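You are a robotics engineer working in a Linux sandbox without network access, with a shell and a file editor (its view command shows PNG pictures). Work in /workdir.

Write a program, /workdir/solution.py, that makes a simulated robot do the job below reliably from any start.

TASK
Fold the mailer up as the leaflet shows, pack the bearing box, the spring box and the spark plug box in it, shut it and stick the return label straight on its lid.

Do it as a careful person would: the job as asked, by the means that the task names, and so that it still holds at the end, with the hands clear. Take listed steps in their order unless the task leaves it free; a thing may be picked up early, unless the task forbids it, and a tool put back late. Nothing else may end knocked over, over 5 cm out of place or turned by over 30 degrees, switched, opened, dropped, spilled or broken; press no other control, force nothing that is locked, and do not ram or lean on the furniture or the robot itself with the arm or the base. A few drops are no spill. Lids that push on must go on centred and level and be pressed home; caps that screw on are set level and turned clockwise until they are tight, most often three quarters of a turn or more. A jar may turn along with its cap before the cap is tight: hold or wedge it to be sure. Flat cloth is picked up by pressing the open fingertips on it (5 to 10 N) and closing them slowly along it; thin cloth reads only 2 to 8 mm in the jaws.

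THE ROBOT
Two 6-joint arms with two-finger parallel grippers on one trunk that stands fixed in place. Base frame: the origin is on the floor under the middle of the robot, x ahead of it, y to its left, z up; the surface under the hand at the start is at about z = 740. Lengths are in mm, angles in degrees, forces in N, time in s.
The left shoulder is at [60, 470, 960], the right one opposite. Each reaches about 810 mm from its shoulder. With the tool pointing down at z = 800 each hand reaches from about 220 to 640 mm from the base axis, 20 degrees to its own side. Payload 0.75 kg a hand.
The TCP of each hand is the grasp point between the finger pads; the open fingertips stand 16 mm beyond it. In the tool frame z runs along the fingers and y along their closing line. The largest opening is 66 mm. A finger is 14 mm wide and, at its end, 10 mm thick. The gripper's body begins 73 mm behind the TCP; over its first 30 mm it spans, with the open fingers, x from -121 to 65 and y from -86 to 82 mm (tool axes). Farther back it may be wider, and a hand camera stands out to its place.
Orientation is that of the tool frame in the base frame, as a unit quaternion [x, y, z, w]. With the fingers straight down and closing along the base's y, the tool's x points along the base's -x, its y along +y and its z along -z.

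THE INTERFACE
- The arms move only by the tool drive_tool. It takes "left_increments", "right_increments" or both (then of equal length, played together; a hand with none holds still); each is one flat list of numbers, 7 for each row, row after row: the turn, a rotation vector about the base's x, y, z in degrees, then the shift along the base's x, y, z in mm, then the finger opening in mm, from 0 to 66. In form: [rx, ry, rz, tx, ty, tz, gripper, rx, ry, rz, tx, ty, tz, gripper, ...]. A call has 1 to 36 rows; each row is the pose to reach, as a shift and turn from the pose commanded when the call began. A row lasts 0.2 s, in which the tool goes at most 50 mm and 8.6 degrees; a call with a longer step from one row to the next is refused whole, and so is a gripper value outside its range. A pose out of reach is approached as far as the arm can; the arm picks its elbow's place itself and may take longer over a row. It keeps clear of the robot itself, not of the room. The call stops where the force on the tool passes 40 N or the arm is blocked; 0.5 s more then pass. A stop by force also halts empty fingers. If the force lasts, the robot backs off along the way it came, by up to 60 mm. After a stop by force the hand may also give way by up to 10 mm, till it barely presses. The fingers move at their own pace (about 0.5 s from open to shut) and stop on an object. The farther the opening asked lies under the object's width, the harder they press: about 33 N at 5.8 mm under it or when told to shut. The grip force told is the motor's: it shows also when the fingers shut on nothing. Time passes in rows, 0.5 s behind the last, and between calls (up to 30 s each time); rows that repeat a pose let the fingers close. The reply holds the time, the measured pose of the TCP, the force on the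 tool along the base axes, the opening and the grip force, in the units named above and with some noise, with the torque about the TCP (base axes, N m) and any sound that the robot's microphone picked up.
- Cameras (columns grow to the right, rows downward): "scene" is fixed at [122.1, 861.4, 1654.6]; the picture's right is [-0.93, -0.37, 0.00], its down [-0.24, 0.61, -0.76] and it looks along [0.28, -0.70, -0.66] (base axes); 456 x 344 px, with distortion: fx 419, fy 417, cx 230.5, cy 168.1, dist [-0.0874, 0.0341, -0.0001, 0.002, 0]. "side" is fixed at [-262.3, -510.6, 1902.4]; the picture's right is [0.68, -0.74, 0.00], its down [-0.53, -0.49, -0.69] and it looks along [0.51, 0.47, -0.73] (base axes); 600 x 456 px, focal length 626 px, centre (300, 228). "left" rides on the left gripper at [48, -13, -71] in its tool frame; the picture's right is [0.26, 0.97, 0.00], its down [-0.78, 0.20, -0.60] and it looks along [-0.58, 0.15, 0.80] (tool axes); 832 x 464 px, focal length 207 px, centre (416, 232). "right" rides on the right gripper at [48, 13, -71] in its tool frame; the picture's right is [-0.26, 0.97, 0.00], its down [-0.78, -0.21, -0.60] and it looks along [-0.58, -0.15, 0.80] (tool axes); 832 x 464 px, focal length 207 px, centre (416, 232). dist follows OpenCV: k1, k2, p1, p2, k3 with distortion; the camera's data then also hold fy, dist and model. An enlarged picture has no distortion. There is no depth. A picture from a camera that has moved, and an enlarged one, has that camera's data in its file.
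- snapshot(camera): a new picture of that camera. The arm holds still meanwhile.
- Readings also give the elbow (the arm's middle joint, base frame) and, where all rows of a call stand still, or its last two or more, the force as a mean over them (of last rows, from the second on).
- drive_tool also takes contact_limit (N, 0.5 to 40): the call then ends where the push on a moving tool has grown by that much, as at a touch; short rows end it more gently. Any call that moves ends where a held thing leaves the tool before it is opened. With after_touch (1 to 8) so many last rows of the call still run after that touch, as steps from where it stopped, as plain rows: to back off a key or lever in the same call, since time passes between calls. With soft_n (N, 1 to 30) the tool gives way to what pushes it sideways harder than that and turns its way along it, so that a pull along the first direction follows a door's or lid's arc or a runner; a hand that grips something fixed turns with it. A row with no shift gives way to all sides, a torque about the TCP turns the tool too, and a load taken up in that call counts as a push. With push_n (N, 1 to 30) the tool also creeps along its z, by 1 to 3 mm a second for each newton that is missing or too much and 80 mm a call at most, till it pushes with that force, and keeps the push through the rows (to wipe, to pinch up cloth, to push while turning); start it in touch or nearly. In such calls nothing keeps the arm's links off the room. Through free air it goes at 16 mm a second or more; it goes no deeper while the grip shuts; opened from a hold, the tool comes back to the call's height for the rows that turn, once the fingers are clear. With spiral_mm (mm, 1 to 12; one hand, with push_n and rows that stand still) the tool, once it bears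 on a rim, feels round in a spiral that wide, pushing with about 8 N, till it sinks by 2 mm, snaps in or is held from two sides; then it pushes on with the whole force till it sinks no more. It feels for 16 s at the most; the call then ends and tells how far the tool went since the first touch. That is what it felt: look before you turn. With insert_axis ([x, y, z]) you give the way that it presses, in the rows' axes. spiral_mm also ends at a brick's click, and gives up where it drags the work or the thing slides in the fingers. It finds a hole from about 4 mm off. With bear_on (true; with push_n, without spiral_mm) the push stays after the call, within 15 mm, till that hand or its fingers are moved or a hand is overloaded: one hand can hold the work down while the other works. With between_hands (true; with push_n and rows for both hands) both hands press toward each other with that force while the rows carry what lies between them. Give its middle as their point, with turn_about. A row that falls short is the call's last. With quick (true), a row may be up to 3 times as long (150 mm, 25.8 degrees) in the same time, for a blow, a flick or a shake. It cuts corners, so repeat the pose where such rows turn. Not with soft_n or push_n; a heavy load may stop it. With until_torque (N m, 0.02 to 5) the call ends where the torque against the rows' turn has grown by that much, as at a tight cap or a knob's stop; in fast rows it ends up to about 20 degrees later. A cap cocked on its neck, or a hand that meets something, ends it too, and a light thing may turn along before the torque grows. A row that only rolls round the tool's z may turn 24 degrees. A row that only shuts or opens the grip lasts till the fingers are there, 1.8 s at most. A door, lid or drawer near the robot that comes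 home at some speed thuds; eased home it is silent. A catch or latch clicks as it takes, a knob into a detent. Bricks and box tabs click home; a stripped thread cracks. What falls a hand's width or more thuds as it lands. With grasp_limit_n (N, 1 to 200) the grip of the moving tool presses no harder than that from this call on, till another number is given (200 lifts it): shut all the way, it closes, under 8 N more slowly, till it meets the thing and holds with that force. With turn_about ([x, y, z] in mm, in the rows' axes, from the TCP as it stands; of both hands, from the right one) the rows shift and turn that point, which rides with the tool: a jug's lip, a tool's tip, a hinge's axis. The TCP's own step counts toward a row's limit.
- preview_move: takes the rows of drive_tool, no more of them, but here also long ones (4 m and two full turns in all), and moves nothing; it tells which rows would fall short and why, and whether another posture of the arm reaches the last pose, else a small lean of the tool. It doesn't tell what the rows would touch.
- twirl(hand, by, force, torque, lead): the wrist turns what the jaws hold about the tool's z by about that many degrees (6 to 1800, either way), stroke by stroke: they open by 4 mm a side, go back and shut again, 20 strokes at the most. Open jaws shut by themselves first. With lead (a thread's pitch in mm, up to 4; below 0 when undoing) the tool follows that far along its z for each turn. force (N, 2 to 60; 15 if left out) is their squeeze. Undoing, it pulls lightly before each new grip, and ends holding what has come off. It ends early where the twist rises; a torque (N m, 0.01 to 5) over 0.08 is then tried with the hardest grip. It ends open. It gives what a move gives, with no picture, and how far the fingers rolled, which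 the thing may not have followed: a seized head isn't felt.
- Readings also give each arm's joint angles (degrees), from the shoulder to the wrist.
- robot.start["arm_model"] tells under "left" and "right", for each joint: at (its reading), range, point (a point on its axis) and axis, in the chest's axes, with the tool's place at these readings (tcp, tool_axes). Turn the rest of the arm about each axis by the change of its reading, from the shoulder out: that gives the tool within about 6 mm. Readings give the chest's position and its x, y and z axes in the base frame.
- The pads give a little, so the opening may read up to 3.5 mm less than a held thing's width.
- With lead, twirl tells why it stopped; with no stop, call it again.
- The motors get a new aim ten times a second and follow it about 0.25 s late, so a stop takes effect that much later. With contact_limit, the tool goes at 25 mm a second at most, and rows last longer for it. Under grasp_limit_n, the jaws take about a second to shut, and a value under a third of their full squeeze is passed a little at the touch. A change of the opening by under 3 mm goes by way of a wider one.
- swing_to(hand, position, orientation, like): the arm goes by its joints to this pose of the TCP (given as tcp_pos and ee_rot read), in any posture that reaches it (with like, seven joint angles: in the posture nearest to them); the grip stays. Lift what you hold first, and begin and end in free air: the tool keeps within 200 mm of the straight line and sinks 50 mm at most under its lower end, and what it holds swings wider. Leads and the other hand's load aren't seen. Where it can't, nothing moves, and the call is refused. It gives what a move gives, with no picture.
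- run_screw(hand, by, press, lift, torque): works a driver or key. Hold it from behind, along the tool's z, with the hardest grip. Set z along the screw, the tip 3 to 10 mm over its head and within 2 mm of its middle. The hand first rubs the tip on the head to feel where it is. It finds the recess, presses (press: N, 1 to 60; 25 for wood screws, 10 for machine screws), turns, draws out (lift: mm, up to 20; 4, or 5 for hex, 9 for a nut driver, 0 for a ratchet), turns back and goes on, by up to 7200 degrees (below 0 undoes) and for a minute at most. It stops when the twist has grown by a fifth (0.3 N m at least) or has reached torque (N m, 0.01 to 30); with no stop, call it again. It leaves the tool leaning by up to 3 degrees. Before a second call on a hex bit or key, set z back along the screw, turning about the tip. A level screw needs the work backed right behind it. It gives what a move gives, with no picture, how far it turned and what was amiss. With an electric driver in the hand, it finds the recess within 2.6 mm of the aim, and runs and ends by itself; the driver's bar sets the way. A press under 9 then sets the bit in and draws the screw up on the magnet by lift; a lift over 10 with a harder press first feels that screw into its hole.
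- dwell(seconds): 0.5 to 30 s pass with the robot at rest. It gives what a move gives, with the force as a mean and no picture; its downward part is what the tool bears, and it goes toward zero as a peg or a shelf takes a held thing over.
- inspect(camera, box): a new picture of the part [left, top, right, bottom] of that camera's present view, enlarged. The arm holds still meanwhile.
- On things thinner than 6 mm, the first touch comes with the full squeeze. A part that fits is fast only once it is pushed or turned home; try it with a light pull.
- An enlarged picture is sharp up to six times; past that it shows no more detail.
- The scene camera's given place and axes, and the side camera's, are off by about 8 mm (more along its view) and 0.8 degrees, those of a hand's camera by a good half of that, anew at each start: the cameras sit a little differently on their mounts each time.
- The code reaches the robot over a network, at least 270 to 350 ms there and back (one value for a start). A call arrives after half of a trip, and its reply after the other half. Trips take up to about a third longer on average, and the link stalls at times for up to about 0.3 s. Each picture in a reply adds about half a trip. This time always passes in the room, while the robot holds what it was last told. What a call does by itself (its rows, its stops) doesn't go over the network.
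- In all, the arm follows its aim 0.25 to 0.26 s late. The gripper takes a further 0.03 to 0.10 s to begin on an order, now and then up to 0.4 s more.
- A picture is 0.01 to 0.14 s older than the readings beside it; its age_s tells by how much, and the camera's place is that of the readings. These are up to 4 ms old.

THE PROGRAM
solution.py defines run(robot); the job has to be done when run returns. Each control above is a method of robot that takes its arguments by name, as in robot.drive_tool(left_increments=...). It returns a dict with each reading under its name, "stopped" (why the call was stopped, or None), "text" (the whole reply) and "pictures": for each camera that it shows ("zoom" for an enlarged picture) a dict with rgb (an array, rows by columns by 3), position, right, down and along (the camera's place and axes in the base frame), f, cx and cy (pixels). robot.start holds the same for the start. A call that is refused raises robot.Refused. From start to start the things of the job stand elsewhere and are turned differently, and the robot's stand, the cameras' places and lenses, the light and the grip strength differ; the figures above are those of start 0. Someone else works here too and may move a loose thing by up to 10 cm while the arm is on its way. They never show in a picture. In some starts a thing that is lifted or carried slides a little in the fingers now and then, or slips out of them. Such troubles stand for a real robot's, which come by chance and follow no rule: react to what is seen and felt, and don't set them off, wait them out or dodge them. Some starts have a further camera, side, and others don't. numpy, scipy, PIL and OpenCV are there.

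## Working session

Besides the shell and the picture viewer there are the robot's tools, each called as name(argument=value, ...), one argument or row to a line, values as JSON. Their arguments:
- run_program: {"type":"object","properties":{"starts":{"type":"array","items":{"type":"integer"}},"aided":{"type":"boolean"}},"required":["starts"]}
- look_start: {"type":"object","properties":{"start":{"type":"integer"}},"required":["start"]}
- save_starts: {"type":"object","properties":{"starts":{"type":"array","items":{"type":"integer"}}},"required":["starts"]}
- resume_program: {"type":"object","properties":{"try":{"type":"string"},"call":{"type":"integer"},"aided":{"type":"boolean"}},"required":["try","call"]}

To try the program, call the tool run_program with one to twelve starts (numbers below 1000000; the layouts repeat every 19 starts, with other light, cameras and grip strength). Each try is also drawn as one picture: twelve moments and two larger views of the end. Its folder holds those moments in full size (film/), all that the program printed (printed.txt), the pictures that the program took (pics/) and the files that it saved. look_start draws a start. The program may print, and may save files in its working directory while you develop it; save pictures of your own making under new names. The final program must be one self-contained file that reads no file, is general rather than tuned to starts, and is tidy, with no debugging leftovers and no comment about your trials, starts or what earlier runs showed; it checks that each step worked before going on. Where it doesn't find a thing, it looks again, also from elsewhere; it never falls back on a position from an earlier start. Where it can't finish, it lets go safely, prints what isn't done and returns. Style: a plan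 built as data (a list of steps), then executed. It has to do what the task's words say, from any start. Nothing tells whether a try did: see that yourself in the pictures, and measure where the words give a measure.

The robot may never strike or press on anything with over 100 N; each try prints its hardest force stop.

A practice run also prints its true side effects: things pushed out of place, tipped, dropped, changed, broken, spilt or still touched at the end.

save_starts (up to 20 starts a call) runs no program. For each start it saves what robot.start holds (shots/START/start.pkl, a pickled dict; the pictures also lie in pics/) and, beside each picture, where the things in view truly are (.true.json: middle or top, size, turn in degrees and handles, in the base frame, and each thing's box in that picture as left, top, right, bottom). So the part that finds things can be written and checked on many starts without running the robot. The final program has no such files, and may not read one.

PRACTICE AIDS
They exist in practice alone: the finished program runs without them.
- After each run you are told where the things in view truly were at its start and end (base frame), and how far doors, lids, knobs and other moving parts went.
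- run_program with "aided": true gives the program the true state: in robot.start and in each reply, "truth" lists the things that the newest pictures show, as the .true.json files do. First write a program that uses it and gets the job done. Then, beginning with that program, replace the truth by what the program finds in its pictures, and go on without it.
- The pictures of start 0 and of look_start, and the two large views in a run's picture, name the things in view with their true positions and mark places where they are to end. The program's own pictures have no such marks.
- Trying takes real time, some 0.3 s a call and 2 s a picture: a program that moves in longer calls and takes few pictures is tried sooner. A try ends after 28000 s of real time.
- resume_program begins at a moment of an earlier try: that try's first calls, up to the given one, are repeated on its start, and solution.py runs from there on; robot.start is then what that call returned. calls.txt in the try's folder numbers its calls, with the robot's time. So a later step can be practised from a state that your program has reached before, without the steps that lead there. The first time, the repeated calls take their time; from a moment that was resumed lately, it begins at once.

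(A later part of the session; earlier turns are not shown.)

```bash
cd /workdir; cat s/c_see.py; tail -50 runs/075_start75/calls.txt | cut -c1-160
```

```text
# ---------------------------------------------------------------- seeing

PLATFORM = block((-150, 178), (-620, 620), (770, 835))
TABLE_TOP = block((290, 680), (-480, 520), [TABLE])
ARM_ERRORS = vec([1.5] * 6 + [0.45] * 3 + [3] * 3 + [0.5])


def ramp(x, low, high):
    """From -1 at low to 1 at high."""
    return np.clip((2 * x - low - high) / (high - low), -1, 1)


def polygon(uv):
    return (np.clip(uv, -2e4, 2e4) * 16).round().astype(np.int32)


class View:
    """A picture, its camera's true place as far as that is known, and how like each kind of thing its pixels are."""

    def __init__(self, picture, hiding):
        self.R = np.column_stack([picture['right'], picture['down'], picture['along']])
        self.position, self.f, self.centre = vec(picture['position']), picture['f'], vec(picture['cx'], picture['cy']) - 0.5
        raw, self.swell = picture['rgb'].astype(np.float32), 0.0
        self.clear = cv2.erode(1 - self.silhouette(hiding, raw), np.ones((9, 9), np.uint8))
        on_table = self.silhouette([TABLE_TOP], raw)
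        grey = self.table_colour(raw[on_table * self.clear > 0] if (on_table * self.clear).sum() > 999 else raw.reshape(-1, 3))
        rgb = raw * (grey.mean() / grey).astype(np.float32)
        self.card = np.sqrt(np.maximum(rgb[..., 0] - 0.7 * np.maximum(rgb[..., 2], 2 * rgb[..., 2] - 160), 0) + 10)
        red, green, blue = cv2.split(cv2.GaussianBlur(rgb, (0, 0), 0.7))
        total = red + green + blue + 20
        warm, leafy = (red - blue) / total, (2 * green - red - blue) / total
        glaring = np.minimum(ramp(raw[..., :2].min(2), 215, 240), ramp(raw[..., 1] - raw[..., 2], 15, 35))
        like = {'mailer': np.minimum(ramp(warm, 0.04, 0.1), ramp(leafy, 0.11, 0.07)),
                'bearing box': ramp(warm, -0.07, -0.14),
                'spring box': np.minimum(ramp(leafy, 0.05, 0.11), ramp(warm, 0.1, 0.06)),
                'spark plug box': np.maximum(np.minimum(ramp(leafy, 0.055, 0.1), ramp(warm, 0.06, 0.11)), glaring),
                'paper': np.minimum(ramp(total / grey.sum(), 1.7, 2.2), ramp(abs(warm), 0.09, 0.05))}
        like['card, not floor'] = np.minimum(like['mailer'], 0.2 + 0.8 * on_table.astype(np.float32))
        self.like = {thing: image * self.clear for thing, image in like.items()}

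    @staticmethod
    def table_colour(pixels):
        """The table is darker than anything on it."""
        total = pixels.sum(1)
        return np.median(pixels[total <= np.percentile(total, 15) * 1.5], axis=0) + 1

    def moved(self, change):
        """The same picture from a camera that is turned and shifted a little."""
        view = copy.copy(self)
        view.R, view.position = turn(change[:3]) @ self.R, self.position + change[3:]
        return view

    def depth(self, points):
        return (points - self.position) @ self.R[:, 2]

    def project(self, points):
        local = (points - self.position) @ self.R
        return local[..., :2] / np.maximum(local[..., 2:], 1) * self.f + self.centre

    def outline(self, corners):
        """The outline in the picture of a convex body, as far as it lies before the camera."""
        depth = self.depth(corners) - 5
        ahead, behind, a, b = corners[depth > 0], corners[depth <= 0], depth[depth > 0], depth[depth <= 0]
        cut = ahead[:, None] + (behind - ahead[:, None]) * (a[:, None] / (a[:, None] - b))[..., None]
        return cv2.convexHull(polygon(self.project(np.vstack([ahead, cut.reshape(-1, 3)])))) if len(ahead) else None

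    def silhouette(self, bodies, image):
        """Ones where these convex bodies stand in the picture."""
        mask = np.zeros(image.shape[:2], np.uint8)
        for outline in map(self.outline, bodies):
            if outline is not None:
                cv2.fillConvexPoly(mask, outline, 1, shift=4)
        return mask

    def sample(self, image, uv):
        return cv2.remap(image, uv.astype(np.float32), None, cv2.INTER_LINEAR)


def plan_view(views, thing, z, corner, cells, cell):
    """How like the thing each spot of the level z looks, from -1 to 1; columns run along x and rows along y."""
    x, y = np.meshgrid(*(c + np.arange(n) * cell for c, n in zip(corner, cells)))
    pixels = [view.project(np.dstack([x, y, x * 0 + z])) for view in views]
    seen = sum(view.sample(view.like[thing], uv) for view, uv in zip(views, pixels))
    return (seen / (0.2 + sum(view.sample(view.clear, uv) for view, uv in zip(views, pixels)))).astype(np.float32)


def search(views, thing, z, inside, outside, region, yaws, cell=4):
    """Where on the level z a flat shape fits best, and how well (up to 1).

    The thing is to be seen within the outlines `inside`, and not in the rest of those `outside`.
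    """
    size = int(np.linalg.norm(np.vstack(outside)[:, :2], axis=1).max() / cell) + 2
    (x0, x1), (y0, y1) = region
    plan = plan_view(views, thing, z, vec(x0, y0) - size * cell, vec(x1 - x0, y1 - y0) // cell + 2 * size + 1, cell)
    best = None, -1
    for yaw in yaws:
        shape = np.zeros((2 * size + 1,) * 2, np.float32)
        for value, outlines in ((-1, outside), (1, inside)):
            for outline in outlines:
                cv2.fillPoly(shape, [polygon((outline @ turn(Z * yaw).T)[:, :2] / cell + size)], value, shift=4)
        shape /= np.where(shape > 0, (shape > 0).sum(), (shape < 0).sum()) * 2
        _, score, _, (column, row) = cv2.minMaxLoc(cv2.matchTemplate(plan, shape, cv2.TM_CCORR))
        if score > best[1]:
            best = Frame(x0 + column * cell, y0 + row * cell, yaw), score
    return best


def measure(views, thing, body, place):
    """Fit the outline of a convex body that lies near this place; also tells the share of its outline that is seen."""
    for reach in (12, 8, 5, 4):
        edges, steps = [], np.linspace(-reach, reach, 25)
        for view in views:
            ring = ConvexHull(view.project(place.out(body))).vertices
            points = np.vstack([np.linspace(a, b, 13)[1:-1] for a, b in zip(body[ring], body[np.roll(ring, -1)])])
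            uv = view.project(place.out(points))
            ahead = np.repeat(uv[1::11] - uv[::11], 11, 0)
            normal = ahead[:, ::-1] * (1, -1) / np.linalg.norm(ahead, axis=1, keepdims=True)
            seen = view.sample(view.like[thing], uv[:, None] + normal[:, None] * steps[:, None])
            found = (seen[:, :6].mean(1) > 0.3) & (seen[:, -3:].mean(1) < -0.3)
            edges.append((points, uv + normal * seen.mean(1)[:, None] * reach, normal, found))

        def errors(x):
            return np.concatenate([(((view.project(place.moved(*x[:3]).out(points)) - uv) * normal).sum(1) + x[3]) * found
                                   for view, (points, uv, normal, found) in zip(views, edges)] + [x * (0.02, 0.02, 0.02, 0.3)])
        fit = least_squares(errors, np.zeros(4), loss='cauchy', f_scale=reach / 6)
        place = place.moved(*fit.x[:3])
    return place, np.mean((abs(fit.fun[:-4]) < 2) & np.concatenate([e[-1] for e in edges]))


def rectangle(length, width):
    return np.array([(x * length / 2, y * width / 2, 0) for x, y in ((-1, -1), (1, -1), (1, 1), (-1, 1))])


def grown(outline, margin):
    """A convex outline round this one, about `margin` away."""
    points = (outline[:, None] + np.array([polar(a) for a in range(0, 360, 30)]) * margin).reshape(-1, 3)
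    return points[ConvexHull(points[:, :2]).vertices]


def make_rim():
    """Samples along all panels' edges: their panel, place, outward direction, and the hinge that they lie on, or 0."""
    rim = []
    for i, (*_, outline) in enumerate(PANELS.values()):
        for a, b in zip(outline, np.roll(outline, -1, 0)):
            out, n = unit(np.cross(b - a, Z)), int(np.linalg.norm(b - a) / 6)
            for p in (a + (b - a) * (k + 0.5) / n for k in range(n)):
                beyond = panel_at(p[:2] + out[:2] * 1.5)
                rim.append((i, p, out, max(i, beyond) if beyond >= 0 else 0))
    return [np.array(column) for column in zip(*rim)]


def panel_at(xy):
    column, row = np.moveaxis(np.clip(xy + 300.5, 0, 599).astype(int), -1, 0)
    return BLANK[row, column]


OUTLINES = [outline for *_, outline in PANELS.values()]
BLANK = np.full((600, 600), -1, np.int16)
for number, panel_outline in enumerate(OUTLINES):
    cv2.fillPoly(BLANK, [polygon(panel_outline[:, :2] + 300)], number, shift=4)
RIM_PANEL, RIM_POINT, RIM_OUT, RIM_HINGE = make_rim()


class Shape:
    """The mailer at a place, with its hinges at these angles."""

    def __init__(self, place, angles):
        placed = fold_up(angles).values()
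        self.place, self.angles = place, angles
        self.R, self.shift = place.R @ np.array([R for R, _ in placed]), place.out([t for _, t in placed])

    def points(self, panels, flat):
        return np.einsum('nij,nj->ni', self.R[panels], flat) + self.shift[panels]

    def eyes(self, view):
        """The camera's place in each panel's flat frame."""
        return np.einsum('ki,kij->kj', view.position - self.shift, self.R)

    def cast(self, view, points):
        """How far beyond each point the line of sight to it first meets the mailer."""
        eyes, rays = self.eyes(view)[:, None], (points - view.position) @ self.R
        part = (CARD / 2 - eyes[..., 2]) / (rays[..., 2] + 1e-9)
        met = panel_at(eyes[..., :2] + rays[..., :2] * part[..., None]) == np.arange(len(PANELS))[:, None]
        return (np.where(met & (part > 0), part, np.inf).min(0) - 1) * np.linalg.norm(rays[0], axis=1)

    def rim(self, view):
        """The edges in sight: panel, flat place, pixel, outward direction there, length, and whether card lies beyond."""
        sight = self.eyes(view)[RIM_PANEL] - RIM_POINT
        inside, bent = sight[:, 2] > 0, np.array([bend_of(name, self.angles) > 25 for name in PANELS])
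        cut_shows = ((sight * RIM_OUT).sum(1) > 0) & ((self.R[RIM_PANEL, 2] * RIM_OUT).sum(1) > 0.4) & (RIM_HINGE == 0)
        flat = RIM_POINT + np.outer((inside ^ cut_shows) - 0.5, Z * CARD)
        points = self.points(RIM_PANEL, flat)
        uv = view.project(points)
        seen = ((RIM_HINGE == 0) | (bent[RIM_HINGE] & ~inside)) & (view.sample(view.clear, uv[None])[0] > 0)
        seen[seen] = self.cast(view, self.points(RIM_PANEL, RIM_POINT + RIM_OUT)[seen]) > -2.5
        panels, flat, uv, out = RIM_PANEL[seen], flat[seen], uv[seen], RIM_OUT[seen]
        ahead = view.project(self.points(panels, flat + np.cross(Z, out))) - uv
        length = np.linalg.norm(ahead, axis=1) + 1e-9
        normal = ahead[:, ::-1] * (-1, 1) * ((inside[seen] * 2 - 1) / length)[:, None]
        depth = view.depth(points[seen])[:, None]
        beyond = view.position + np.column_stack([(uv + normal * 4 - view.centre) / view.f, np.ones(len(uv))]) * depth @ view.R.T
        return panels, flat, uv, normal, length, np.isfinite(self.cast(view, beyond))


def contrast(view, uv, normal, on_card, reach):
    """How strongly the picture shows an edge at each step along these normals; edges before other card are fainter."""
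    steps = np.linspace(-reach, reach, 25)
    image = view.card if reach < 8 else cv2.blur(view.card, (int(reach / 8) * 2 + 1,) * 2)
    at, across = uv[:, None] + normal[:, None] * steps[:, None], normal[:, None] * max(0.9, reach / 10)
    drop = sum(view.sample(image, at + aside - across) - view.sample(image, at + aside + across)
               for aside in np.multiply.outer((-1.2, 0, 1.2), normal[:, None, ::-1] * (1, -1))) / 3
    return steps, np.where(on_card[:, None], 2.2 * abs(drop), drop) * view.sample(view.clear, at)


def find_edges(view, shape, reach):
    """For edges of the shape: panel, flat place, where the picture shows them, their normal there, and a weight."""
    panels, flat, uv, normal, length, on_card = shape.rim(view)
    if not len(uv):
        return panels, flat, uv, normal, length
    steps, drop = contrast(view, uv, normal, on_card, reach)
    k = (drop * np.exp(-0.7 * (steps / reach) ** 2))[:, 1:-1].argmax(1) + 1
    a, b, c = (drop[np.arange(len(k)), k + i] for i in (-1, 0, 1))
    offset = steps[k] + np.clip((a - c) / np.minimum(a - 2 * b + c, -1e-6), -1, 1) * reach / 24
    weight = np.clip(b / 1.5 - 0.2, 0, 1) * np.minimum(length, 1) * np.where(on_card, 0.4, 1)
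    return panels, flat, uv + normal * offset[:, None], normal, weight


def align(model, sigma, reaches):
    """Fit a model's numbers, zero with these deviations, to the edges. The model gives a shape and views for them.

    Returns the numbers, how uncertain they remain, and for each view the share of edges that it shows in their places.
    """
    x = np.zeros(len(sigma))
    for reach in reaches:
        shape, views = model(x)
        edges = [find_edges(view, shape, reach) for view in views]

        def errors(x):
            shape, views = model(x)
            return np.concatenate([((view.project(shape.points(panels, flat)) - uv) * normal).sum(1) + view.swell
                                   for view, (panels, flat, uv, normal, _) in zip(views, edges)])
        error, weight, scale = errors(x), np.concatenate([e[-1] for e in edges]), max(0.5, reach / 4)
        slope = np.column_stack([(errors(x + d) - error) / 0.01 for d in np.eye(len(x)) * 0.01])
        step = x * 0
        for _ in range(5):
            weighted = slope.T * (weight / 6 / (scale ** 2 + (error + slope @ step) ** 2))
            spread = np.linalg.inv(weighted @ slope + np.diag(sigma ** -2.0))
            step = -spread @ (weighted @ error + x / sigma ** 2)
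        x = x + step
    hits = np.split((abs(errors(x)) < 1) & (weight > 0), np.cumsum([len(e[-1]) for e in edges])[:-1])
    return x, np.sqrt(np.diag(spread)), np.array([(h.sum() + 5) / (len(h) + 10) for h in hits])


def cover(views, shape):
    """How much card the pictures show within the shape's outline, less what else they show there."""
    total = 0
    for view in views:
        mask = np.zeros_like(view.clear)
        for outline, R, shift in zip(OUTLINES, shape.R, shape.shift):
            cv2.fillPoly(mask, [polygon(view.project(outline @ R.T + shift))], 1, shift=4)
        total += cv2.mean(view.like['card, not floor'], mask)[0] * cv2.countNonZero(mask)
    return total


def likeness(views, shape):
    """The cover, and what the pictures show of the shape's edges."""
    total = cover(views, shape)
    for view in views:
        _, _, uv, normal, length, on_card = shape.rim(view)
        if len(uv):
            steps, drop = contrast(view, uv, normal, on_card, 2.5)
            crowd = np.maximum(np.exp(-cdist(uv, uv, 'sqeuclidean') / 18) @ length / 1.25, 1)
            total += 30 * (np.clip((drop * (1 - (steps / 4) ** 2)).max(1) / 1.2, 0, 1) - 0.5) @ (length / crowd)
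    return total


def shove(views, shape, strides):
    """Move the shape over the table till it covers the card in the pictures."""
    best = cover(views, shape)
    for stride in strides:
        for _ in range(12):
            tries = [Shape(shape.place.moved(*step), shape.angles) for step in np.vstack([np.eye(3), -np.eye(3)]) * stride * (1, 1, 0.4)]
            covers = [cover(views, other) for other in tries]
            if max(covers) <= best:
                break
            shape, best = tries[np.argmax(covers)], max(covers)
    return shape


def merit(views, shape, likely):
    """The likeness; in doubt, the likely angles win."""
    return likeness(views, shape) - sum(3 * min(abs(shape.angles[hinge] - a), 20) for hinge, a in likely.items())


def swivel(views, shape, hinge, likely):
    """Turn one hinge to the angle that the pictures bear out best."""
    angles = shape.angles[hinge], *np.arange(-20 * ('ear' in hinge), 94 if hinge.endswith(('outer', 'inner')) else 126, 4.0)
    return max((Shape(shape.place, {**shape.angles, hinge: a}) for a in angles), key=lambda other: merit(views, other, likely))


def refine(views, shape, hinges, reaches):
    """Fit place and angles to the edges; also tells the share of the edges that are seen in their places."""
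    def model(x):
        move, bend, cameras = np.split(x, (3, 3 + len(HINGES)))
        angles = {hinge: shape.angles[hinge] + a for hinge, a in zip(HINGES, bend)}
        return Shape(shape.place.moved(*move), angles), list(map(View.moved, views, cameras.reshape(-1, 6)))
    play = [8 if hinge in hinges else 3 if abs(shape.angles[hinge]) > 3 else 0.3 for hinge in HINGES]
    x, _, hits = align(model, np.r_[8, 8, 3, play, ([0.12] * 3 + [0.6] * 3) * len(views)], reaches)
    return model(x)[0], hits.mean()


def follow(views, shape, bends, doubtful):
    """The mailer as it is now, from how it was and how it may have been bent. Doubtful hinges may be at any angle."""
    fits = []
    for guess in ({}, bends)[:1 + bool(bends)]:
        unmoved = Shape(shape.place, {**shape.angles, **guess})
        fit = max((refine(views, start, bends, (10, 7, 5, 3)) for start in (shove(views, unmoved, (20, 6)), unmoved)),
                  key=lambda rough: rough[1])[0]
        for hinge in doubtful:
            fit = swivel(views, fit, hinge, bends)
        fits.append(refine(views, fit, bends, (5, 3, 2, 2)))
    return max(fits, key=lambda fit: merit(views, fit[0], bends))


class Shot(View):
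    """A hand camera's picture, with the robot's own parts left out."""

    def __init__(self, motion, hand):
        super().__init__(motion.robot.snapshot(camera=hand)['pictures'][hand],
                         motion.bodies(hand)[:2] + motion.bodies(OTHER[hand]) + [PLATFORM])
        self.hand, self.q = hand, motion.arms[hand].read(motion.reply)
        p, R = forward(hand, self.q)
        self.mount = R.T @ self.R, (self.position - p) @ R

    def corrected(self, errors):
        """The picture's true place, given the errors of the joints (6) and of the camera's mount (6), and its blur."""
        view, (p, R) = copy.copy(self), forward(self.hand, self.q + np.radians(errors[:6]))
        view.R, view.position = R @ turn(errors[6:9]) @ self.mount[0], p + R @ (self.mount[1] + errors[9:12])
        view.swell = errors[12]
        return view


def calibrate(shots):
    """From many pictures of the flat blank: its place, and the errors of both arms and their cameras."""
    rough, score = search(shots, 'mailer', TABLE, OUTLINES, [grown(outline, 30) for outline in OUTLINES],
                          ((180, 600), (-280, 250)), range(0, 360, 5), 8)

    def model(x):
        errors = dict(zip(HANDS, x[3:].reshape(2, -1)))
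        return Shape(rough.moved(*x[:3]), {}), [shot.corrected(errors[shot.hand]) for shot in shots]
    x, _, hits = align(model, np.r_[30, 30, 8, ARM_ERRORS, ARM_ERRORS], (40, 28, 20, 14, 10, 7, 5, 3, 2, 2))
    if score < 0.3 or np.median(hits) < 0.7:
        raise Failed('the flat mailer is not to be seen')
    return rough.moved(*x[:3]), dict(zip(HANDS, x[3:].reshape(2, -1)))
561 1703.0 s drive_tool
562 1709.8 s drive_tool
563 1711.1 s dwell
564 1711.4 s snapshot
565 1712.1 s snapshot
566 1717.5 s drive_tool
567 1718.9 s dwell
568 1719.2 s snapshot
569 1719.8 s snapshot
570 1726.6 s drive_tool
571 1727.9 s dwell
572 1728.2 s snapshot
573 1731.3 s drive_tool
574 1739.2 s drive_tool
575 1740.5 s dwell
576 1740.9 s snapshot
577 1741.5 s snapshot
578 1747.9 s drive_tool
579 1749.3 s dwell
580 1749.6 s snapshot
581 1750.2 s snapshot
582 1757.7 s drive_tool
583 1759.0 s dwell
584 1759.3 s snapshot
585 1762.4 s drive_tool
586 1770.3 s drive_tool
587 1771.6 s dwell
588 1772.0 s snapshot
589 1772.6 s snapshot
590 1778.6 s drive_tool
591 1780.0 s dwell
592 1780.3 s snapshot
593 1780.9 s snapshot
594 1788.2 s drive_tool
595 1789.6 s dwell
596 1789.9 s snapshot
597 1792.9 s drive_tool
598 1800.8 s drive_tool
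599 1802.1 s dwell
600 1802.4 s snapshot
601 1803.0 s snapshot
602 1809.0 s drive_tool
603 1810.3 s dwell
604 1810.6 s snapshot
605 1811.2 s snapshot
606 1818.2 s drive_tool
607 1819.5 s dwell
608 1819.8 s snapshot
609 1822.9 s drive_tool
610 1829.0 s drive_tool
```

```bash
cd /workdir; cat s/c_watch.py
```

```text
# ---------------------------------------------------------------- keeping track of things

BOXES = {'bearing box': (54, 54, 19), 'spring box': (75, 46, 18), 'spark plug box': (88, 24, 22)}
LABEL, FEEDER_TOP = rectangle(70, 80), 75.0
FEEDER = [block((-61, 61), (-19, 103), (-FEEDER_TOP, 0)), block((-35, 35), (-41, 0), (-FEEDER_TOP, 0))]
LEAFLET = np.vstack([block((-215, 215), (-3, 195), [0]), block((-215, 215), [132], [268])])
FAR_EYES = [(340, 260, 360, -90), (500, 300, 260, -40), (420, 290, 280, 165), (510, 270, 260, 70)]
NEAR_EYES = [(265, 30, 290, -95), (250, 30, 285, 136), (290, 135, 320, 20), (260, 75, 305, -40)]


def box_body(name):
    length, width, height = BOXES[name]
    return block((-length / 2, length / 2), (-width / 2, width / 2), (0, height))


def gaze(hand, x, y, height, roll, target=(375, 0)):
    """Put the camera here and point it at a spot on the table; y counts toward the hand's own side."""
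    out = -SIDE[hand]
    eye = vec(x, out * y, TABLE + height)
    R = aim(eye - (target[0], out * target[1], TABLE), polar(out * roll)) @ turn(Y * 14)
    return Key(eye - R @ vec(48, -out * 13, -87), R, 66, swing=True)


class Watching:
    """What is known of the things on the table, and how it is brought up to date.

    Poses on the mailer are in its frame: x to its right, y toward the lid, z up from the table.
    """

    def __init__(self, motion):
        self.m, self.errors = motion, None
        self.mailer = self.label = self.leaflet = None
        self.angles, self.boxes, self.views = dict.fromkeys(HINGES, 0.0), {}, []
        self.held, self.fresh, self.locked, self.loads, self.tries = None, False, {}, {}, 0

    def go(self, frame=None, carrying=False, **keys):
        self.fresh = False
        self.m.go(frame or self.mailer, keys, carrying)

    def where(self, hand):
        p, R = self.m.arms[hand].tips()
        return self.mailer.into(p), self.mailer.R.T @ R

    def shoot(self, *hands):
        self.m.wait(0.5)
        shots = [Shot(self.m, hand) for hand in hands]
        return [shot.corrected(self.errors[shot.hand]) for shot in shots] if self.errors else shots

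    def shoot_from(self, **eyes):
        self.go(WORLD, **{hand: [gaze(hand, *eye)] for hand, eye in eyes.items()})
        return self.shoot(*eyes)

    def overview(self):
        """Both cameras high over their halves of the table; from elsewhere at each new try."""
        eye = 400 + self.tries % 2 * 50, 330 - self.tries % 3 * 50, 420, 180, (480, 250)
        return self.shoot_from(left=eye, right=eye)

    def survey(self):
        """Look at the flat blank from all round, which also shows the errors of the arms' readings; find the rest."""
        self.errors = None
        for hand in HANDS:
            self.m.settle(hand)
        shots = self.overview()
        for left, right in [*zip(FAR_EYES, NEAR_EYES), *zip(NEAR_EYES[::-1], FAR_EYES[::-1]), (FAR_EYES[0],) * 2]:
            shots += self.shoot_from(left=left, right=right)
        self.mailer, self.errors = calibrate(shots)
        for hand, arm in self.m.arms.items():
            arm.offset = np.radians(self.errors[hand][:6])
            self.m.settle(hand)
        views = [shot.corrected(self.errors[shot.hand]) for shot in shots]
        self.leaflet, score = search(views, 'paper', TABLE, [rectangle(420, 16) + Y * 8], [rectangle(480, 40) - Y * 4],
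                                     ((520, 900), (-250, 350)), range(-112, -67, 2))
        if score < 0.4:
            raise Failed('the leaflet is not to be seen')
        self.find_label(views)
        for name in BOXES:
            self.find_box(name, views)

    def find_label(self, views):
        place, score = search(views, 'paper', TABLE + FEEDER_TOP, [LABEL], [grown(LABEL, 20)],
                              ((230, 760), (-600, -150)), range(-156, -22, 4))
        if score < 0.35:
            raise Failed('the label is not to be seen')
        self.label = measure(views, 'paper', LABEL, place.moved(z=FEEDER_TOP))[0]

    def find_box(self, name, views):
        length, width, height = BOXES[name]
        outline = rectangle(length, width)
        place, score = search(views, name, TABLE + height * 0.8, [outline], [grown(outline, 20)],
                              ((170, 850), (-450, 700)), range(0, 180, 6))
        if score < 0.3:
            raise Failed(f'the {name} is not to be seen')
        self.boxes[name], seen = measure(views, name, box_body(name), place)
        return seen

    def room(self, hand, p, R, opening=0, others=()):
        """How far a hand with its fingertips at p is from the limits of its joints and from what stands about."""
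        reach = leeway(inverse(hand, p - R[:, 2] * TIP, R))
        about = [self.leaflet.out(LEAFLET), *map(self.label.out, FEEDER), PLATFORM + (10, 0, 10), *others]
        return reach if reach < 0 else min(reach, distance(p + gripper_points(opening) @ R.T, about))

    def parked(self, hand, aslant=False):
        """Clear of the mailer, with the camera on it from the side or from a front corner."""
        s, square = SIDE[hand], turn(Z * (-90 - self.mailer.yaw))
        p, tilt, camera = ((195, -130, 275), (23, -25), -40) if aslant else ((215, -55, 245), (24, -8), 11)
        return Key(square @ (vec(p) * (s, 1, 1)), square @ aim(lean(*tilt) * (s, 1, 1), polar(camera) * (s, 1, 1)), 66, swing=True)

    def free_hands(self):
        return [hand for hand in HANDS if hand not in self.loads and not (self.held and self.held[0] == hand)]

    def look(self, bends=None, doubtful=()):
        """Park the free hands and see where the mailer is and how it is folded; see `follow`."""
        hands, self.views = self.free_hands(), []
        for aslant in (False, True):
            self.go(**{hand: [self.parked(hand, aslant)] for hand in hands})
            self.views += self.shoot(*hands)
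            if (aslant or not bends and len(hands) > 1) and self.track(bends or {}, doubtful):
                self.fresh = True
                return
        raise Failed('the mailer is not clearly seen')

    def track(self, bends, doubtful):
        shape, seen = follow(self.views, Shape(self.mailer, self.angles), bends, doubtful)
        if seen > 0.55:
            self.mailer, self.angles = shape.place, {**shape.angles, **self.locked}
        return seen > 0.55
```

```bash
cd /workdir; python3 - <<'E'
import cv2,numpy as np
d='runs/075_start75/pics/'
ims=[cv2.imread(d+f+'.png') for f in ['629_left','630_right','633_right','646_right']]
cv2.imwrite('/tmp/a.png',np.vstack([np.hstack(ims[:2]),np.hstack(ims[2:])]))
E
```

```text
(no output)
```

View /tmp/a.png

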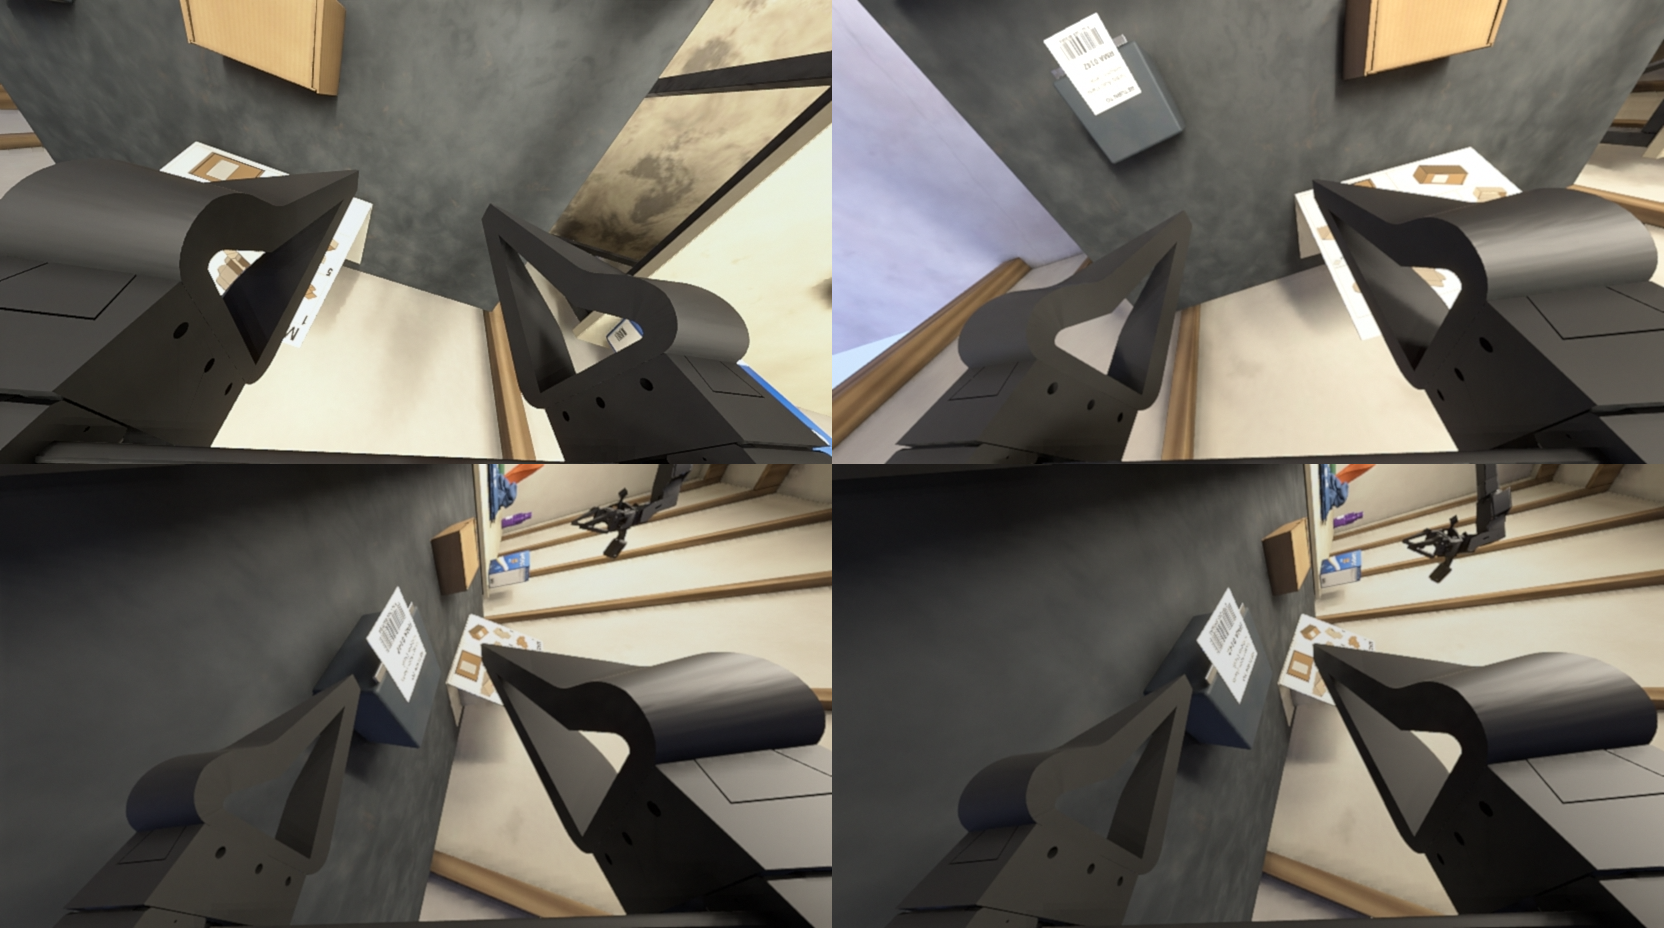

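```bash
cd /workdir; cat runs/075_start75/pics/633_right.json; cat s/b_bot.py
```

```text
{"position": [228.0, -595.9, 911.5], "right": [0.3006, 0.2795, 0.9119], "down": [0.6809, -0.7324, 0.0001], "along": [0.668, 0.6209, -0.4104], "f": 206.8, "cx": 416.0, "cy": 232.0, "age_s": 0.111}
# ---------------------------------------------------------------- moving

class Key:
    """A pose to pass through, in the frame of the move.

    p: where the point `at` (tool axes, from between the fingertips) goes; R: tool axes; grip: the opening;
    push: the force that the fingertips exert; rows: how long it takes; swing: go there by the joints.
    """

    def __init__(self, p=None, R=None, grip=None, push=(0, 0, 0), rows=None, at=(0, 0, 0), swing=False):
        self.p, self.R, self.grip, self.push = p, R, grip, vec(push)
        self.rows, self.at, self.swing = rows, vec(at), swing


class Arm:
    """What is known of one arm: the errors of its readings, and what it was last told."""

    def __init__(self, hand):
        self.hand, self.offset, self.trail = hand, np.zeros(6), np.zeros(6)
        self.command = self.q = self.push = self.grip = self.adrift = None

    def read(self, reply):
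        """The joint angles as the motors read them."""
        h = self.hand
        near = np.radians(np.delete(reply[h + '_joint angles'], 2)) * SENSE[h]
        q = inverse(h, vec(reply[h + '_tcp_pos']), Rotation.from_quat(reply[h + '_ee_rot']).as_matrix(), near)
        return near if q is None else q

    def tips(self, q=None):
        """The point between the fingertips and the tool axes; by default where they were last sent."""
        p, R = forward(self.hand, self.q if q is None else q)
        return p + R[:, 2] * TIP, R

    def ease(self, frame, keys, q):
        """The least leeway of the joints on the way from q through these keys."""
        try:
            return min(leeway(q), *(leeway(row[0]) for row in self.route(frame, [Key(), *keys], q)))
        except Failed:
            return -1

    def route(self, frame, keys, q=None, count=None):
        """Joint angles, push and opening for each row through these keys, or through the first few of them."""
        h, q, push, grip, rows = self.hand, self.q if q is None else q, self.push, self.grip, []
        for i, key in enumerate(keys[:count]):
            p0, R0 = self.tips(q)
            R1 = R0 if key.R is None else frame.R @ key.R
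            p1 = p0 if key.p is None else frame.out(key.p) - R1 @ key.at
            push1, grip1, q0 = frame.R @ key.push, grip if key.grip is None else key.grip, q
            if key.swing:
                q1 = max(postures(h, p1 - R1[:, 2] * TIP, R1), default=None,
                         key=lambda q: min(self.ease(frame, keys[i + 1:], q), 12))
                if leeway(q1) < 0:
                    raise Failed(f'the {h} hand cannot reach {np.round(p1)}')
                n = key.rows or int(np.degrees(abs(q1 - q0) * vec(0.25, 0.25, 0.2, 0.14, 0.16, 0.13)).max() * 1.3) + 2
            else:
                spin = rotvec(R1 @ R0.T)
                n = key.rows or int(max(np.linalg.norm(p1 - p0) / 25, np.linalg.norm(spin) / 5)) + 1
            for t in np.arange(1, n + 1) / n:
                if key.swing:
                    q = raised(h, q0 + (q1 - q0) * t, lowest(h, q0)[2] * (1 - t) + lowest(h, q1)[2] * t)
                else:
                    R = turn(spin * t) @ R0
                    near, q = q, inverse(h, p0 + (p1 - p0) * t - R[:, 2] * TIP, R, q)
                    if leeway(q) < 0 or abs(q - near).max() > 1:
                        raise Failed(f'the {h} hand cannot go straight to {np.round(p1)}')
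                rows.append((q, push + (push1 - push) * t, grip + (grip1 - grip) * t if key.rows else grip1))
            push, grip = push1, grip1
        return rows

    def advance(self, q, push, grip):
        """The pose and opening to command so that the soft joints come to rest at q."""
        h = self.hand
        load = give(h, q, push)
        self.trail = np.clip(self.trail + np.degrees(q + load - self.q - give(h, q, self.push)) / 0.08, -1, 1)
        self.q, self.push, self.grip = q, push, grip
        sag, play = droop(h, q)
        return (*forward(h, q - self.offset - sag + play * self.trail + load), grip)


class Motion:
    """Both arms, driven in true coordinates."""

    def __init__(self, robot):
        self.robot, self.reply, self.heard = robot, robot.start, ''
        self.arms = {h: Arm(h) for h in HANDS}

    def anchor(self, hand):
        """Make the command known by aiming the arm at where it stands."""
        arm = self.arms[hand]
        q = arm.read(self.reply)
        p, R = arm.command = forward(hand, q - droop(hand, q)[0])
        try:
            self.reply = self.robot.swing_to(hand=hand, position=list(p), orientation=list(Rotation.from_matrix(R).as_quat()),
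                                             like=self.reply[hand + '_joint angles'])
            arm.adrift = False
        except self.robot.Refused:
            arm.adrift = True
        return q

    def settle(self, hand):
        """Start afresh from where the arm stands."""
        arm = self.arms[hand]
        arm.q, arm.push, arm.trail = self.anchor(hand) + arm.offset, np.zeros(3), np.zeros(6)
        if arm.grip is None:
            arm.grip = float(np.clip(self.reply[hand + '_opening'], 0, 66))

    def verify(self, hand):
        """In free air: start afresh if the arm is not where it was sent."""
        arm = self.arms[hand]
        if arm.adrift or self.astray(hand) > 6 or abs(arm.read(self.reply) + arm.offset - arm.q).max() > 0.3:
            self.settle(hand)

    def astray(self, hand):
        """How far the fingertips are from where they were sent."""
        arm = self.arms[hand]
        return np.linalg.norm(arm.tips(arm.read(self.reply) + arm.offset)[0] - arm.tips()[0])

    def bodies(self, hand):
        """The convex parts of the gripper and the arm, where the readings put them."""
        p, R, joints, _ = chain(hand, self.arms[hand].read(self.reply))
        cube = block(*[(-42, 42)] * 3)
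        return ([p + (part + Z * TIP) @ R.T for part in gripper_parts(self.opening(hand))]
                + [np.vstack([joints[i] + cube, joints[i + 1] + cube]) for i in (1, 2)])

    def opening(self, hand):
        return self.reply[hand + '_opening']

    def can(self, hand, frame, keys):
        try:
            return bool(self.arms[hand].route(frame, keys))
        except Failed:
            return False

    def go(self, frame, keys, carrying=False):
        """Play the keys of one hand or both together. After an opening swing, make sure of where the arm has got to."""
        routes, self.heard = {h: self.arms[h].route(frame, k) for h, k in keys.items()}, ''
        swings = {h: self.arms[h].route(frame, k, count=1) for h, k in keys.items() if k[0].swing}
        if swings:
            self.play(swings, carrying)
            for h in swings:
                self.verify(h)
            routes = {h: self.arms[h].route(frame, k[k[0].swing:]) for h, k in keys.items() if k[k[0].swing:]}
        if routes:
            self.play(routes, carrying)

    def play(self, routes, carrying):
        """Unless carrying, what leaves the jaws is no reason to stop."""
        rows = [{h: self.arms[h].advance(*r[min(i, len(r) - 1)]) for h, r in routes.items()}
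                for i in range(max(map(len, routes.values())))]
        while rows:
            rows = self.paced(rows)
            count = -(-len(rows) // -(-len(rows) // 36))
            why = self.send(rows[:count])
            if why and not carrying and 'left the tool' in why:
                count = int(re.search(r'row (\d+)', why)[1]) - 1
                idle = {h: (*arm.command, arm.grip) for h, arm in self.arms.items()}
                rows = [{**idle, **row} for row in rows]
                for h in HANDS:
                    self.anchor(h)
            elif why:
                for h in HANDS:
                    self.settle(h)
                raise Failed(why)
            rows = rows[count:]

    def paced(self, rows):
        """The rows, with more put in wherever a step would be too long."""
        last, paced = {h: self.arms[h].command for h in rows[0]}, []
        for row in rows:
            steps = {h: (p - last[h][0], rotvec(R @ last[h][1].T)) for h, (p, R, _) in row.items()}
            n = int(max(max(np.linalg.norm(d) / 49, np.linalg.norm(r) / 8.5) for d, r in steps.values())) + 1
            paced += [{h: (last[h][0] + d * t, turn(r * t) @ last[h][1], row[h][2]) for h, (d, r) in steps.items()}
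                      for t in np.arange(1, n + 1) / n]
            last = row
        return paced

    def send(self, rows):
        """One call; tells why it ended early, if it did."""
        increments = {}
        for h in rows[0]:
            p0, R0 = self.arms[h].command
            increments[h + '_increments'] = [float(v) for p, R, grip in (row[h] for row in rows)
                                             for v in (*rotvec(R @ R0.T), *(p - p0), grip)]
            self.arms[h].command = rows[-1][h][:2]
        self.reply = self.robot.drive_tool(**increments)
        lines = self.reply['text'].splitlines()
        self.heard += ''.join(line for line in lines if line.startswith('heard'))
        return self.reply['stopped'] or next((line for line in lines if 'out of reach' in line), None)

    def wait(self, seconds):
        self.reply = self.robot.dwell(seconds=seconds)
```

```bash
cd /workdir; cat s/a_geo.py; ls w
```

```text
import copy
import functools
import itertools
import re

import cv2
import numpy as np
from scipy.optimize import least_squares
from scipy.spatial import ConvexHull
from scipy.spatial.distance import cdist
from scipy.spatial.transform import Rotation

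HANDS = ('left', 'right')
TABLE = 740.0
X, Y, Z = np.eye(3)


class Failed(Exception):
    """A step did not come off."""


# ---------------------------------------------------------------- geometry

def vec(*a):
    return np.array(a, float).ravel()


def unit(v):
    v = np.asarray(v, float)
    return v / np.linalg.norm(v)


def sind(a):
    return np.sin(np.radians(a))


def cosd(a):
    return np.cos(np.radians(a))


def wrap(a, period=360):
    return (a + period / 2) % period - period / 2


def turn(rotvec):
    """Matrix of a rotation vector in degrees."""
    return cv2.Rodrigues(np.radians(np.asarray(rotvec, float)))[0]


def rotvec(R):
    return np.degrees(Rotation.from_matrix(R).as_rotvec())


def aim(body, camera):
    """Tool axes, from the way from fingertips to wrist and the side that the camera is on."""
    z = -unit(body)
    x = unit(vec(camera) - z * (z @ vec(camera)))
    return np.column_stack([x, np.cross(z, x), z])


def lean(x, y):
    """The direction that leans from the vertical by these angles toward x and y."""
    return unit([np.tan(np.radians(x)), np.tan(np.radians(y)), 1])


def polar(azimuth, elevation=0):
    return vec(cosd(elevation) * cosd(azimuth), cosd(elevation) * sind(azimuth), sind(elevation))


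def slant(azimuth, elevation, roll, side=1):
    """Tool axes with the wrist that way from the fingertips and the camera below, or their mirror image."""
    return aim(polar(azimuth, elevation) * (side, 1, 1), -Z) @ turn(Z * roll * side)


class Frame:
    """A place and heading on the table."""

    def __init__(self, x=0, y=0, yaw=0, z=TABLE):
        self.origin, self.yaw, self.R = vec(x, y, z), yaw, turn(Z * yaw)

    def out(self, p):
        return self.origin + np.asarray(p, float) @ self.R.T

    def into(self, p):
        return (np.asarray(p, float) - self.origin) @ self.R

    def moved(self, x=0, y=0, yaw=0, z=0):
        """The frame that lies at this place and heading in this one."""
        x, y, z = self.out((x, y, z))
        return Frame(x, y, self.yaw + yaw, z)


WORLD = Frame(z=0)


# ---------------------------------------------------------------- the arms

TIP, FINGER, FLANK = 16.0, 9.0, 0.27
SHOULDER = {'left': vec(60, 470, 960), 'right': vec(60, -470, 960)}
SENSE = {'left': vec(-1, 1, 1, -1, 1, -1), 'right': np.ones(6)}
UPPER_ARM, FOREARM, HAND = vec(59.55, 0, 300), 300.0, 199.8
Q_MIN = np.radians([-175, -104, 2, -175, -105, -175])
Q_MAX = np.radians([175, 70, 178, 175, 126, 175])
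STIFFNESS = vec(180, 260, 500, 70, 280, 10)


def about_y(a):
    c, s = np.cos(a), np.sin(a)
    return np.array([[c, 0, s], [0, 1, 0], [-s, 0, c]])


def about_z(a):
    c, s = np.cos(a), np.sin(a)
    return np.array([[c, -s, 0], [s, c, 0], [0, 0, 1]])


def chain(hand, q):
    """TCP, tool axes, and a point and the direction of each joint's axis."""
    R0 = about_z(q[0])
    R1 = R0 @ about_y(q[1])
    R2 = R1 @ about_y(q[2])
    R3 = R2 @ about_z(q[3])
    R4 = R3 @ about_y(q[4])
    R = R4 @ about_z(q[5])
    shoulder = SHOULDER[hand]
    elbow = shoulder + R1 @ UPPER_ARM
    wrist = elbow + R2[:, 2] * FOREARM
    points = np.array([shoulder, shoulder, elbow, wrist, wrist, wrist])
    axes = np.array([Z, R0[:, 1], R0[:, 1], R2[:, 2], R3[:, 1], R4[:, 2]])
    return wrist + R[:, 2] * HAND, R, points, axes


def forward(hand, q):
    return chain(hand, q)[:2]


def postures(hand, p, R):
    """The joint angles for a TCP pose with the wrist either way, the more natural first; none out of reach."""
    w = p - R[:, 2] * HAND - SHOULDER[hand]
    upper, crook = np.linalg.norm(UPPER_ARM), np.arctan2(UPPER_ARM[0], UPPER_ARM[2])
    c = (w @ w - upper ** 2 - FOREARM ** 2) / (2 * upper * FOREARM)
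    if abs(c) > 1:
        return []
    waist, bend = np.arctan2(w[1], w[0]), np.arccos(c)
    shoulder = (np.arctan2(np.hypot(w[0], w[1]), w[2]) - crook
                - np.arctan2(FOREARM * np.sin(bend), upper + FOREARM * c))
    W = (about_z(waist) @ about_y(shoulder + bend + crook)).T @ R
    options = [vec(waist, shoulder, bend + crook, np.arctan2(s * W[1, 2], s * W[0, 2]),
                   s * np.arccos(np.clip(W[2, 2], -1, 1)), np.arctan2(s * W[2, 1], -s * W[2, 0]))
               for s in (1, -1)]
    return sorted(options, key=lambda q: abs(q[3]) + 0.3 * abs(q[5]) + 9 * (leeway(q) < 5))


def inverse(hand, p, R, near=None):
    """Joint angles for a TCP pose, or None out of reach."""
    return min(postures(hand, p, R), key=lambda q: 0 if near is None else abs(q - near).sum(), default=None)


def leeway(q):
    """Degrees to the nearest joint limit or to the stretched elbow."""
    if q is None:
        return -1.0
    return np.degrees(min((q - Q_MIN).min(), (Q_MAX - q).min(), q[2] - np.radians(20)))


def droop(hand, q):
    """How far the joints sag under the arm's weight, and how far they trail for friction."""
    _, R, points, axes = chain(hand, q)
    shoulder, elbow, wrist = points[[0, 2, 3]]
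    torque = np.zeros(6)
    for mass, centre, joint in ((0.79, shoulder + (elbow - shoulder) * 0.85, 1),
                                (0.32, elbow + (wrist - elbow) * 0.35, 2),
                                (0.41, elbow + (wrist - elbow) * 0.85, 3),
                                (0.115, wrist + R[:, 2] * 47, 4),
                                (0.65, wrist + R[:, 2] * 95 - R[:, 0] * 12, 5)):
        arm = centre - points[:joint + 1]
        torque[:joint + 1] += (axes[:joint + 1, 1] * arm[:, 0] - axes[:joint + 1, 0] * arm[:, 1]) * mass * 0.00981
    sag = torque * vec(0, 0.18, 0.125, 1, 0.6, 2.8)
    play = vec(0.17, 0.43, 0.3, 0.25, 0.33, 0.2) + abs(torque) * vec(0, 0.095, 0.04, 0, 0, 0)
    return np.radians(sag), np.radians(play)


def give(hand, q, force):
    """How far beyond their place the joints are aimed for the fingertips to push with this force."""
    p, R, points, axes = chain(hand, q)
    return np.cross(axes, (p + R[:, 2] * TIP - points) / 1000) @ force / STIFFNESS


def block(x, y, z):
    return np.array(list(itertools.product(x, y, z)), float)


def gripper_parts(opening):
    """The corners of the gripper's convex parts, in tool axes from between the fingertips."""
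    parts = []
    for s in (1, -1):
        parts.append(np.vstack([block((-w, w), (s * (opening / 2 + a), s * (opening / 2 + b)), [-d])
                                for d, w, a, b in ((0, 6.5, 0, 9), (30, 16, 0, 17), (66, 28, 4, 28), (89, 28, 4, 28))]))
    return parts + [block((-25, 25), (-86, 86), (-120, -89)), block((25, 68), (-28, 28), (-115, -82)),
                    block((-121, -25), (-25, 25), (-155, -102)), block((-35, 35), (-42, 42), (-240, -120))]


GRIPPER = np.vstack(gripper_parts(30))


def faces(corners):
    return np.unique(ConvexHull(corners).equations.round(5), axis=0)


def distance(points, bodies):
    """How near the points come to these convex bodies, at the least."""
    return min((points @ planes[:, :3].T + planes[:, 3]).max(1).min() for planes in map(faces, bodies))


def filled(parts):
    """Points all over these convex parts."""
    return np.vstack([np.linspace(a, b, int(np.linalg.norm(b - a) / 15) + 2)
                      for part in parts for a, b in itertools.combinations(part, 2)])


@functools.cache
def gripper_points(opening):
    return filled(gripper_parts(opening))


def gripper_at(hand, q):
    p, R = forward(hand, q)
    return p + (GRIPPER + Z * TIP) @ R.T


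def lowest(hand, q):
    corners = gripper_at(hand, q)
    return corners[corners[:, 2].argmin()]


def raised(hand, q, floor):
    """These joint angles, with the shoulder lifted till the gripper is no lower than the floor."""
    for _ in range(3):
        p = lowest(hand, q)
        q = q - np.eye(6)[1] * max(floor - p[2], 0) / max((p - SHOULDER[hand]) @ about_z(q[0])[:, 0], 250)
    return q


# ---------------------------------------------------------------- the mailer

def mirrored(half):
    return list(half) + [(-x, y) for x, y in half[::-1]]


def make_panels():
    """name: (parent, point on the hinge, the way it points when flat, outline), in the flat blank."""
    notch = [(0.01, -109), (5, -110.3), (9, -114), (10.5, -119.5)]
    panels = {
        'base': (None, (0, 0), (0, 1), mirrored([(103.3, -56.5), (103.3, 56.5)])),
        'front': ('base', (0, -56.5), (0, -1), mirrored(notch + [(100, -119.5), (100, -56.5)])),
        'back': ('base', (0, 56.5), (0, 1), mirrored([(100, 56.5), (100, 119.5)])),
        'lid': ('back', (0, 119.5), (0, 1), mirrored([(92, 119.5), (92, 229.5)])),
        'tuck': ('lid', (0, 229.5), (0, 1),
                 mirrored([(87, 229.5), (87, 265), (84, 275), (77, 282.5), (66.5, 285.5)])),
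    }
    ear = [(100, 60), (148.5, 60), (151.5, 63), (151.5, 101.5), (127, 115), (100, 117.5)]
    edge = [(173.1, -53.5), (233, -50.5), (233, -40), (236, -38), (236, -20), (233, -18)]
    side = {
        'outer': ('base', 103.3, [(103.3, -57.5), (166.2, -57.5), (166.2, 57.5), (103.3, 57.5)]),
        'top': ('outer', 166.2, [(166.2, -53.5), (173.1, -53.5), (173.1, 53.5), (166.2, 53.5)]),
        'inner': ('top', 173.1, edge + [(x, -y) for x, y in edge[::-1]]),
        'front ear': ('front', 100, [(x, -y) for x, y in ear[::-1]]),
        'back ear': ('back', 100, ear),
        'wing': ('lid', 92, [(92, 122.5), (100, 122.5), (110, 127), (122, 136), (135, 152), (145, 168),
                             (145, 203), (92, 222)]),
    }
    for hand, s in SIDE.items():
        for name, (parent, x, outline) in side.items():
            panels[f'{hand} {name}'] = (f'{hand} {parent}' if parent in side else parent, (s * x, 0), (s, 0),
                                        [(s * a, b) for a, b in outline[::s]])
    return {name: (parent, vec(*at, CARD / 2), vec(*way, 0), np.array([(*p, CARD / 2) for p in outline]))
            for name, (parent, at, way, outline) in panels.items()}


CARD = 3.0
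SIDE = {'left': -1, 'right': 1}
OTHER = {'left': 'right', 'right': 'left'}
PANELS = make_panels()


HINGES = [name for name in PANELS if name != 'base' and not name.endswith('top')]


def bend_of(name, angles):
    """The narrow top of a side wall counts as bent like the inner wall, unless it has an angle of its own."""
    return angles.get(name, angles.get(name.replace('top', 'inner'), 0))


def fold_up(angles):
    """For each panel the rotation and shift from the flat blank, in the mailer's frame."""
    placed = {'base': (np.eye(3), np.zeros(3))}
    for name, (parent, at, way, _) in PANELS.items():
        if parent:
            R0, t0 = placed[parent]
            R = turn(vec(way[1], -way[0], 0) * bend_of(name, angles))
            placed[name] = R0 @ R, t0 + R0 @ (at - R @ at)
    return placed


def pave(outline, step):
    """Points along a flat outline and over its inside."""
    rim = [a + (b - a) * t for a, b in zip(outline, np.roll(outline, -1, 0))
           for t in np.linspace(0, 1, int(np.linalg.norm(b - a) / step) + 1, endpoint=False)]
    low, high, flat = outline.min(0), outline.max(0), outline[:, :2].astype(np.float32)
    return np.array(rim + [(x, y, low[2]) for x in np.arange(low[0], high[0], step) for y in np.arange(low[1], high[1], step)
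                           if cv2.pointPolygonTest(flat, (float(x), float(y)), False) > 0])


FACES = {name: pave(outline, 2) - Z * CARD / 2 for name, (*_, outline) in PANELS.items()}
SHUT_FINGERS = faces(np.vstack(gripper_parts(0)[:2]))


def stand_off(p, R, points, way):
    """How far along `way` the shut fingers at p must move to just touch these points."""
    depth = (points - p) @ R @ SHUT_FINGERS[:, :3].T + SHUT_FINGERS[:, 3]
    rate = SHUT_FINGERS[:, :3] @ (way @ R)
    rate = np.where(abs(rate) < 1e-6, 1e-6, rate)
    enter = np.where(rate > 0, depth / rate, -np.inf).max(1)
    leave = np.where(rate < 0, depth / rate, np.inf).min(1)
    return leave[leave > enter].max()

a.png
b.png
cal.pkl
cal.py
dry.py
e1.py
e71.py
e72.py
ed.py
ends.py
env.sh
exp.py
f.txt
geo.py
kin.py
last.sh
lay.py
lib0.py
lib1.py
mk.py
mont.py
o1.txt
o2.txt
p.sh
pp.py
see.py
steps_walls.py
t.py
t10.py
t11.py
t12.py
t2.py
t3.py
t4.py
t5.py
t6.py
t7.py
t8.py
t9.py
tr.py
vv.py
```

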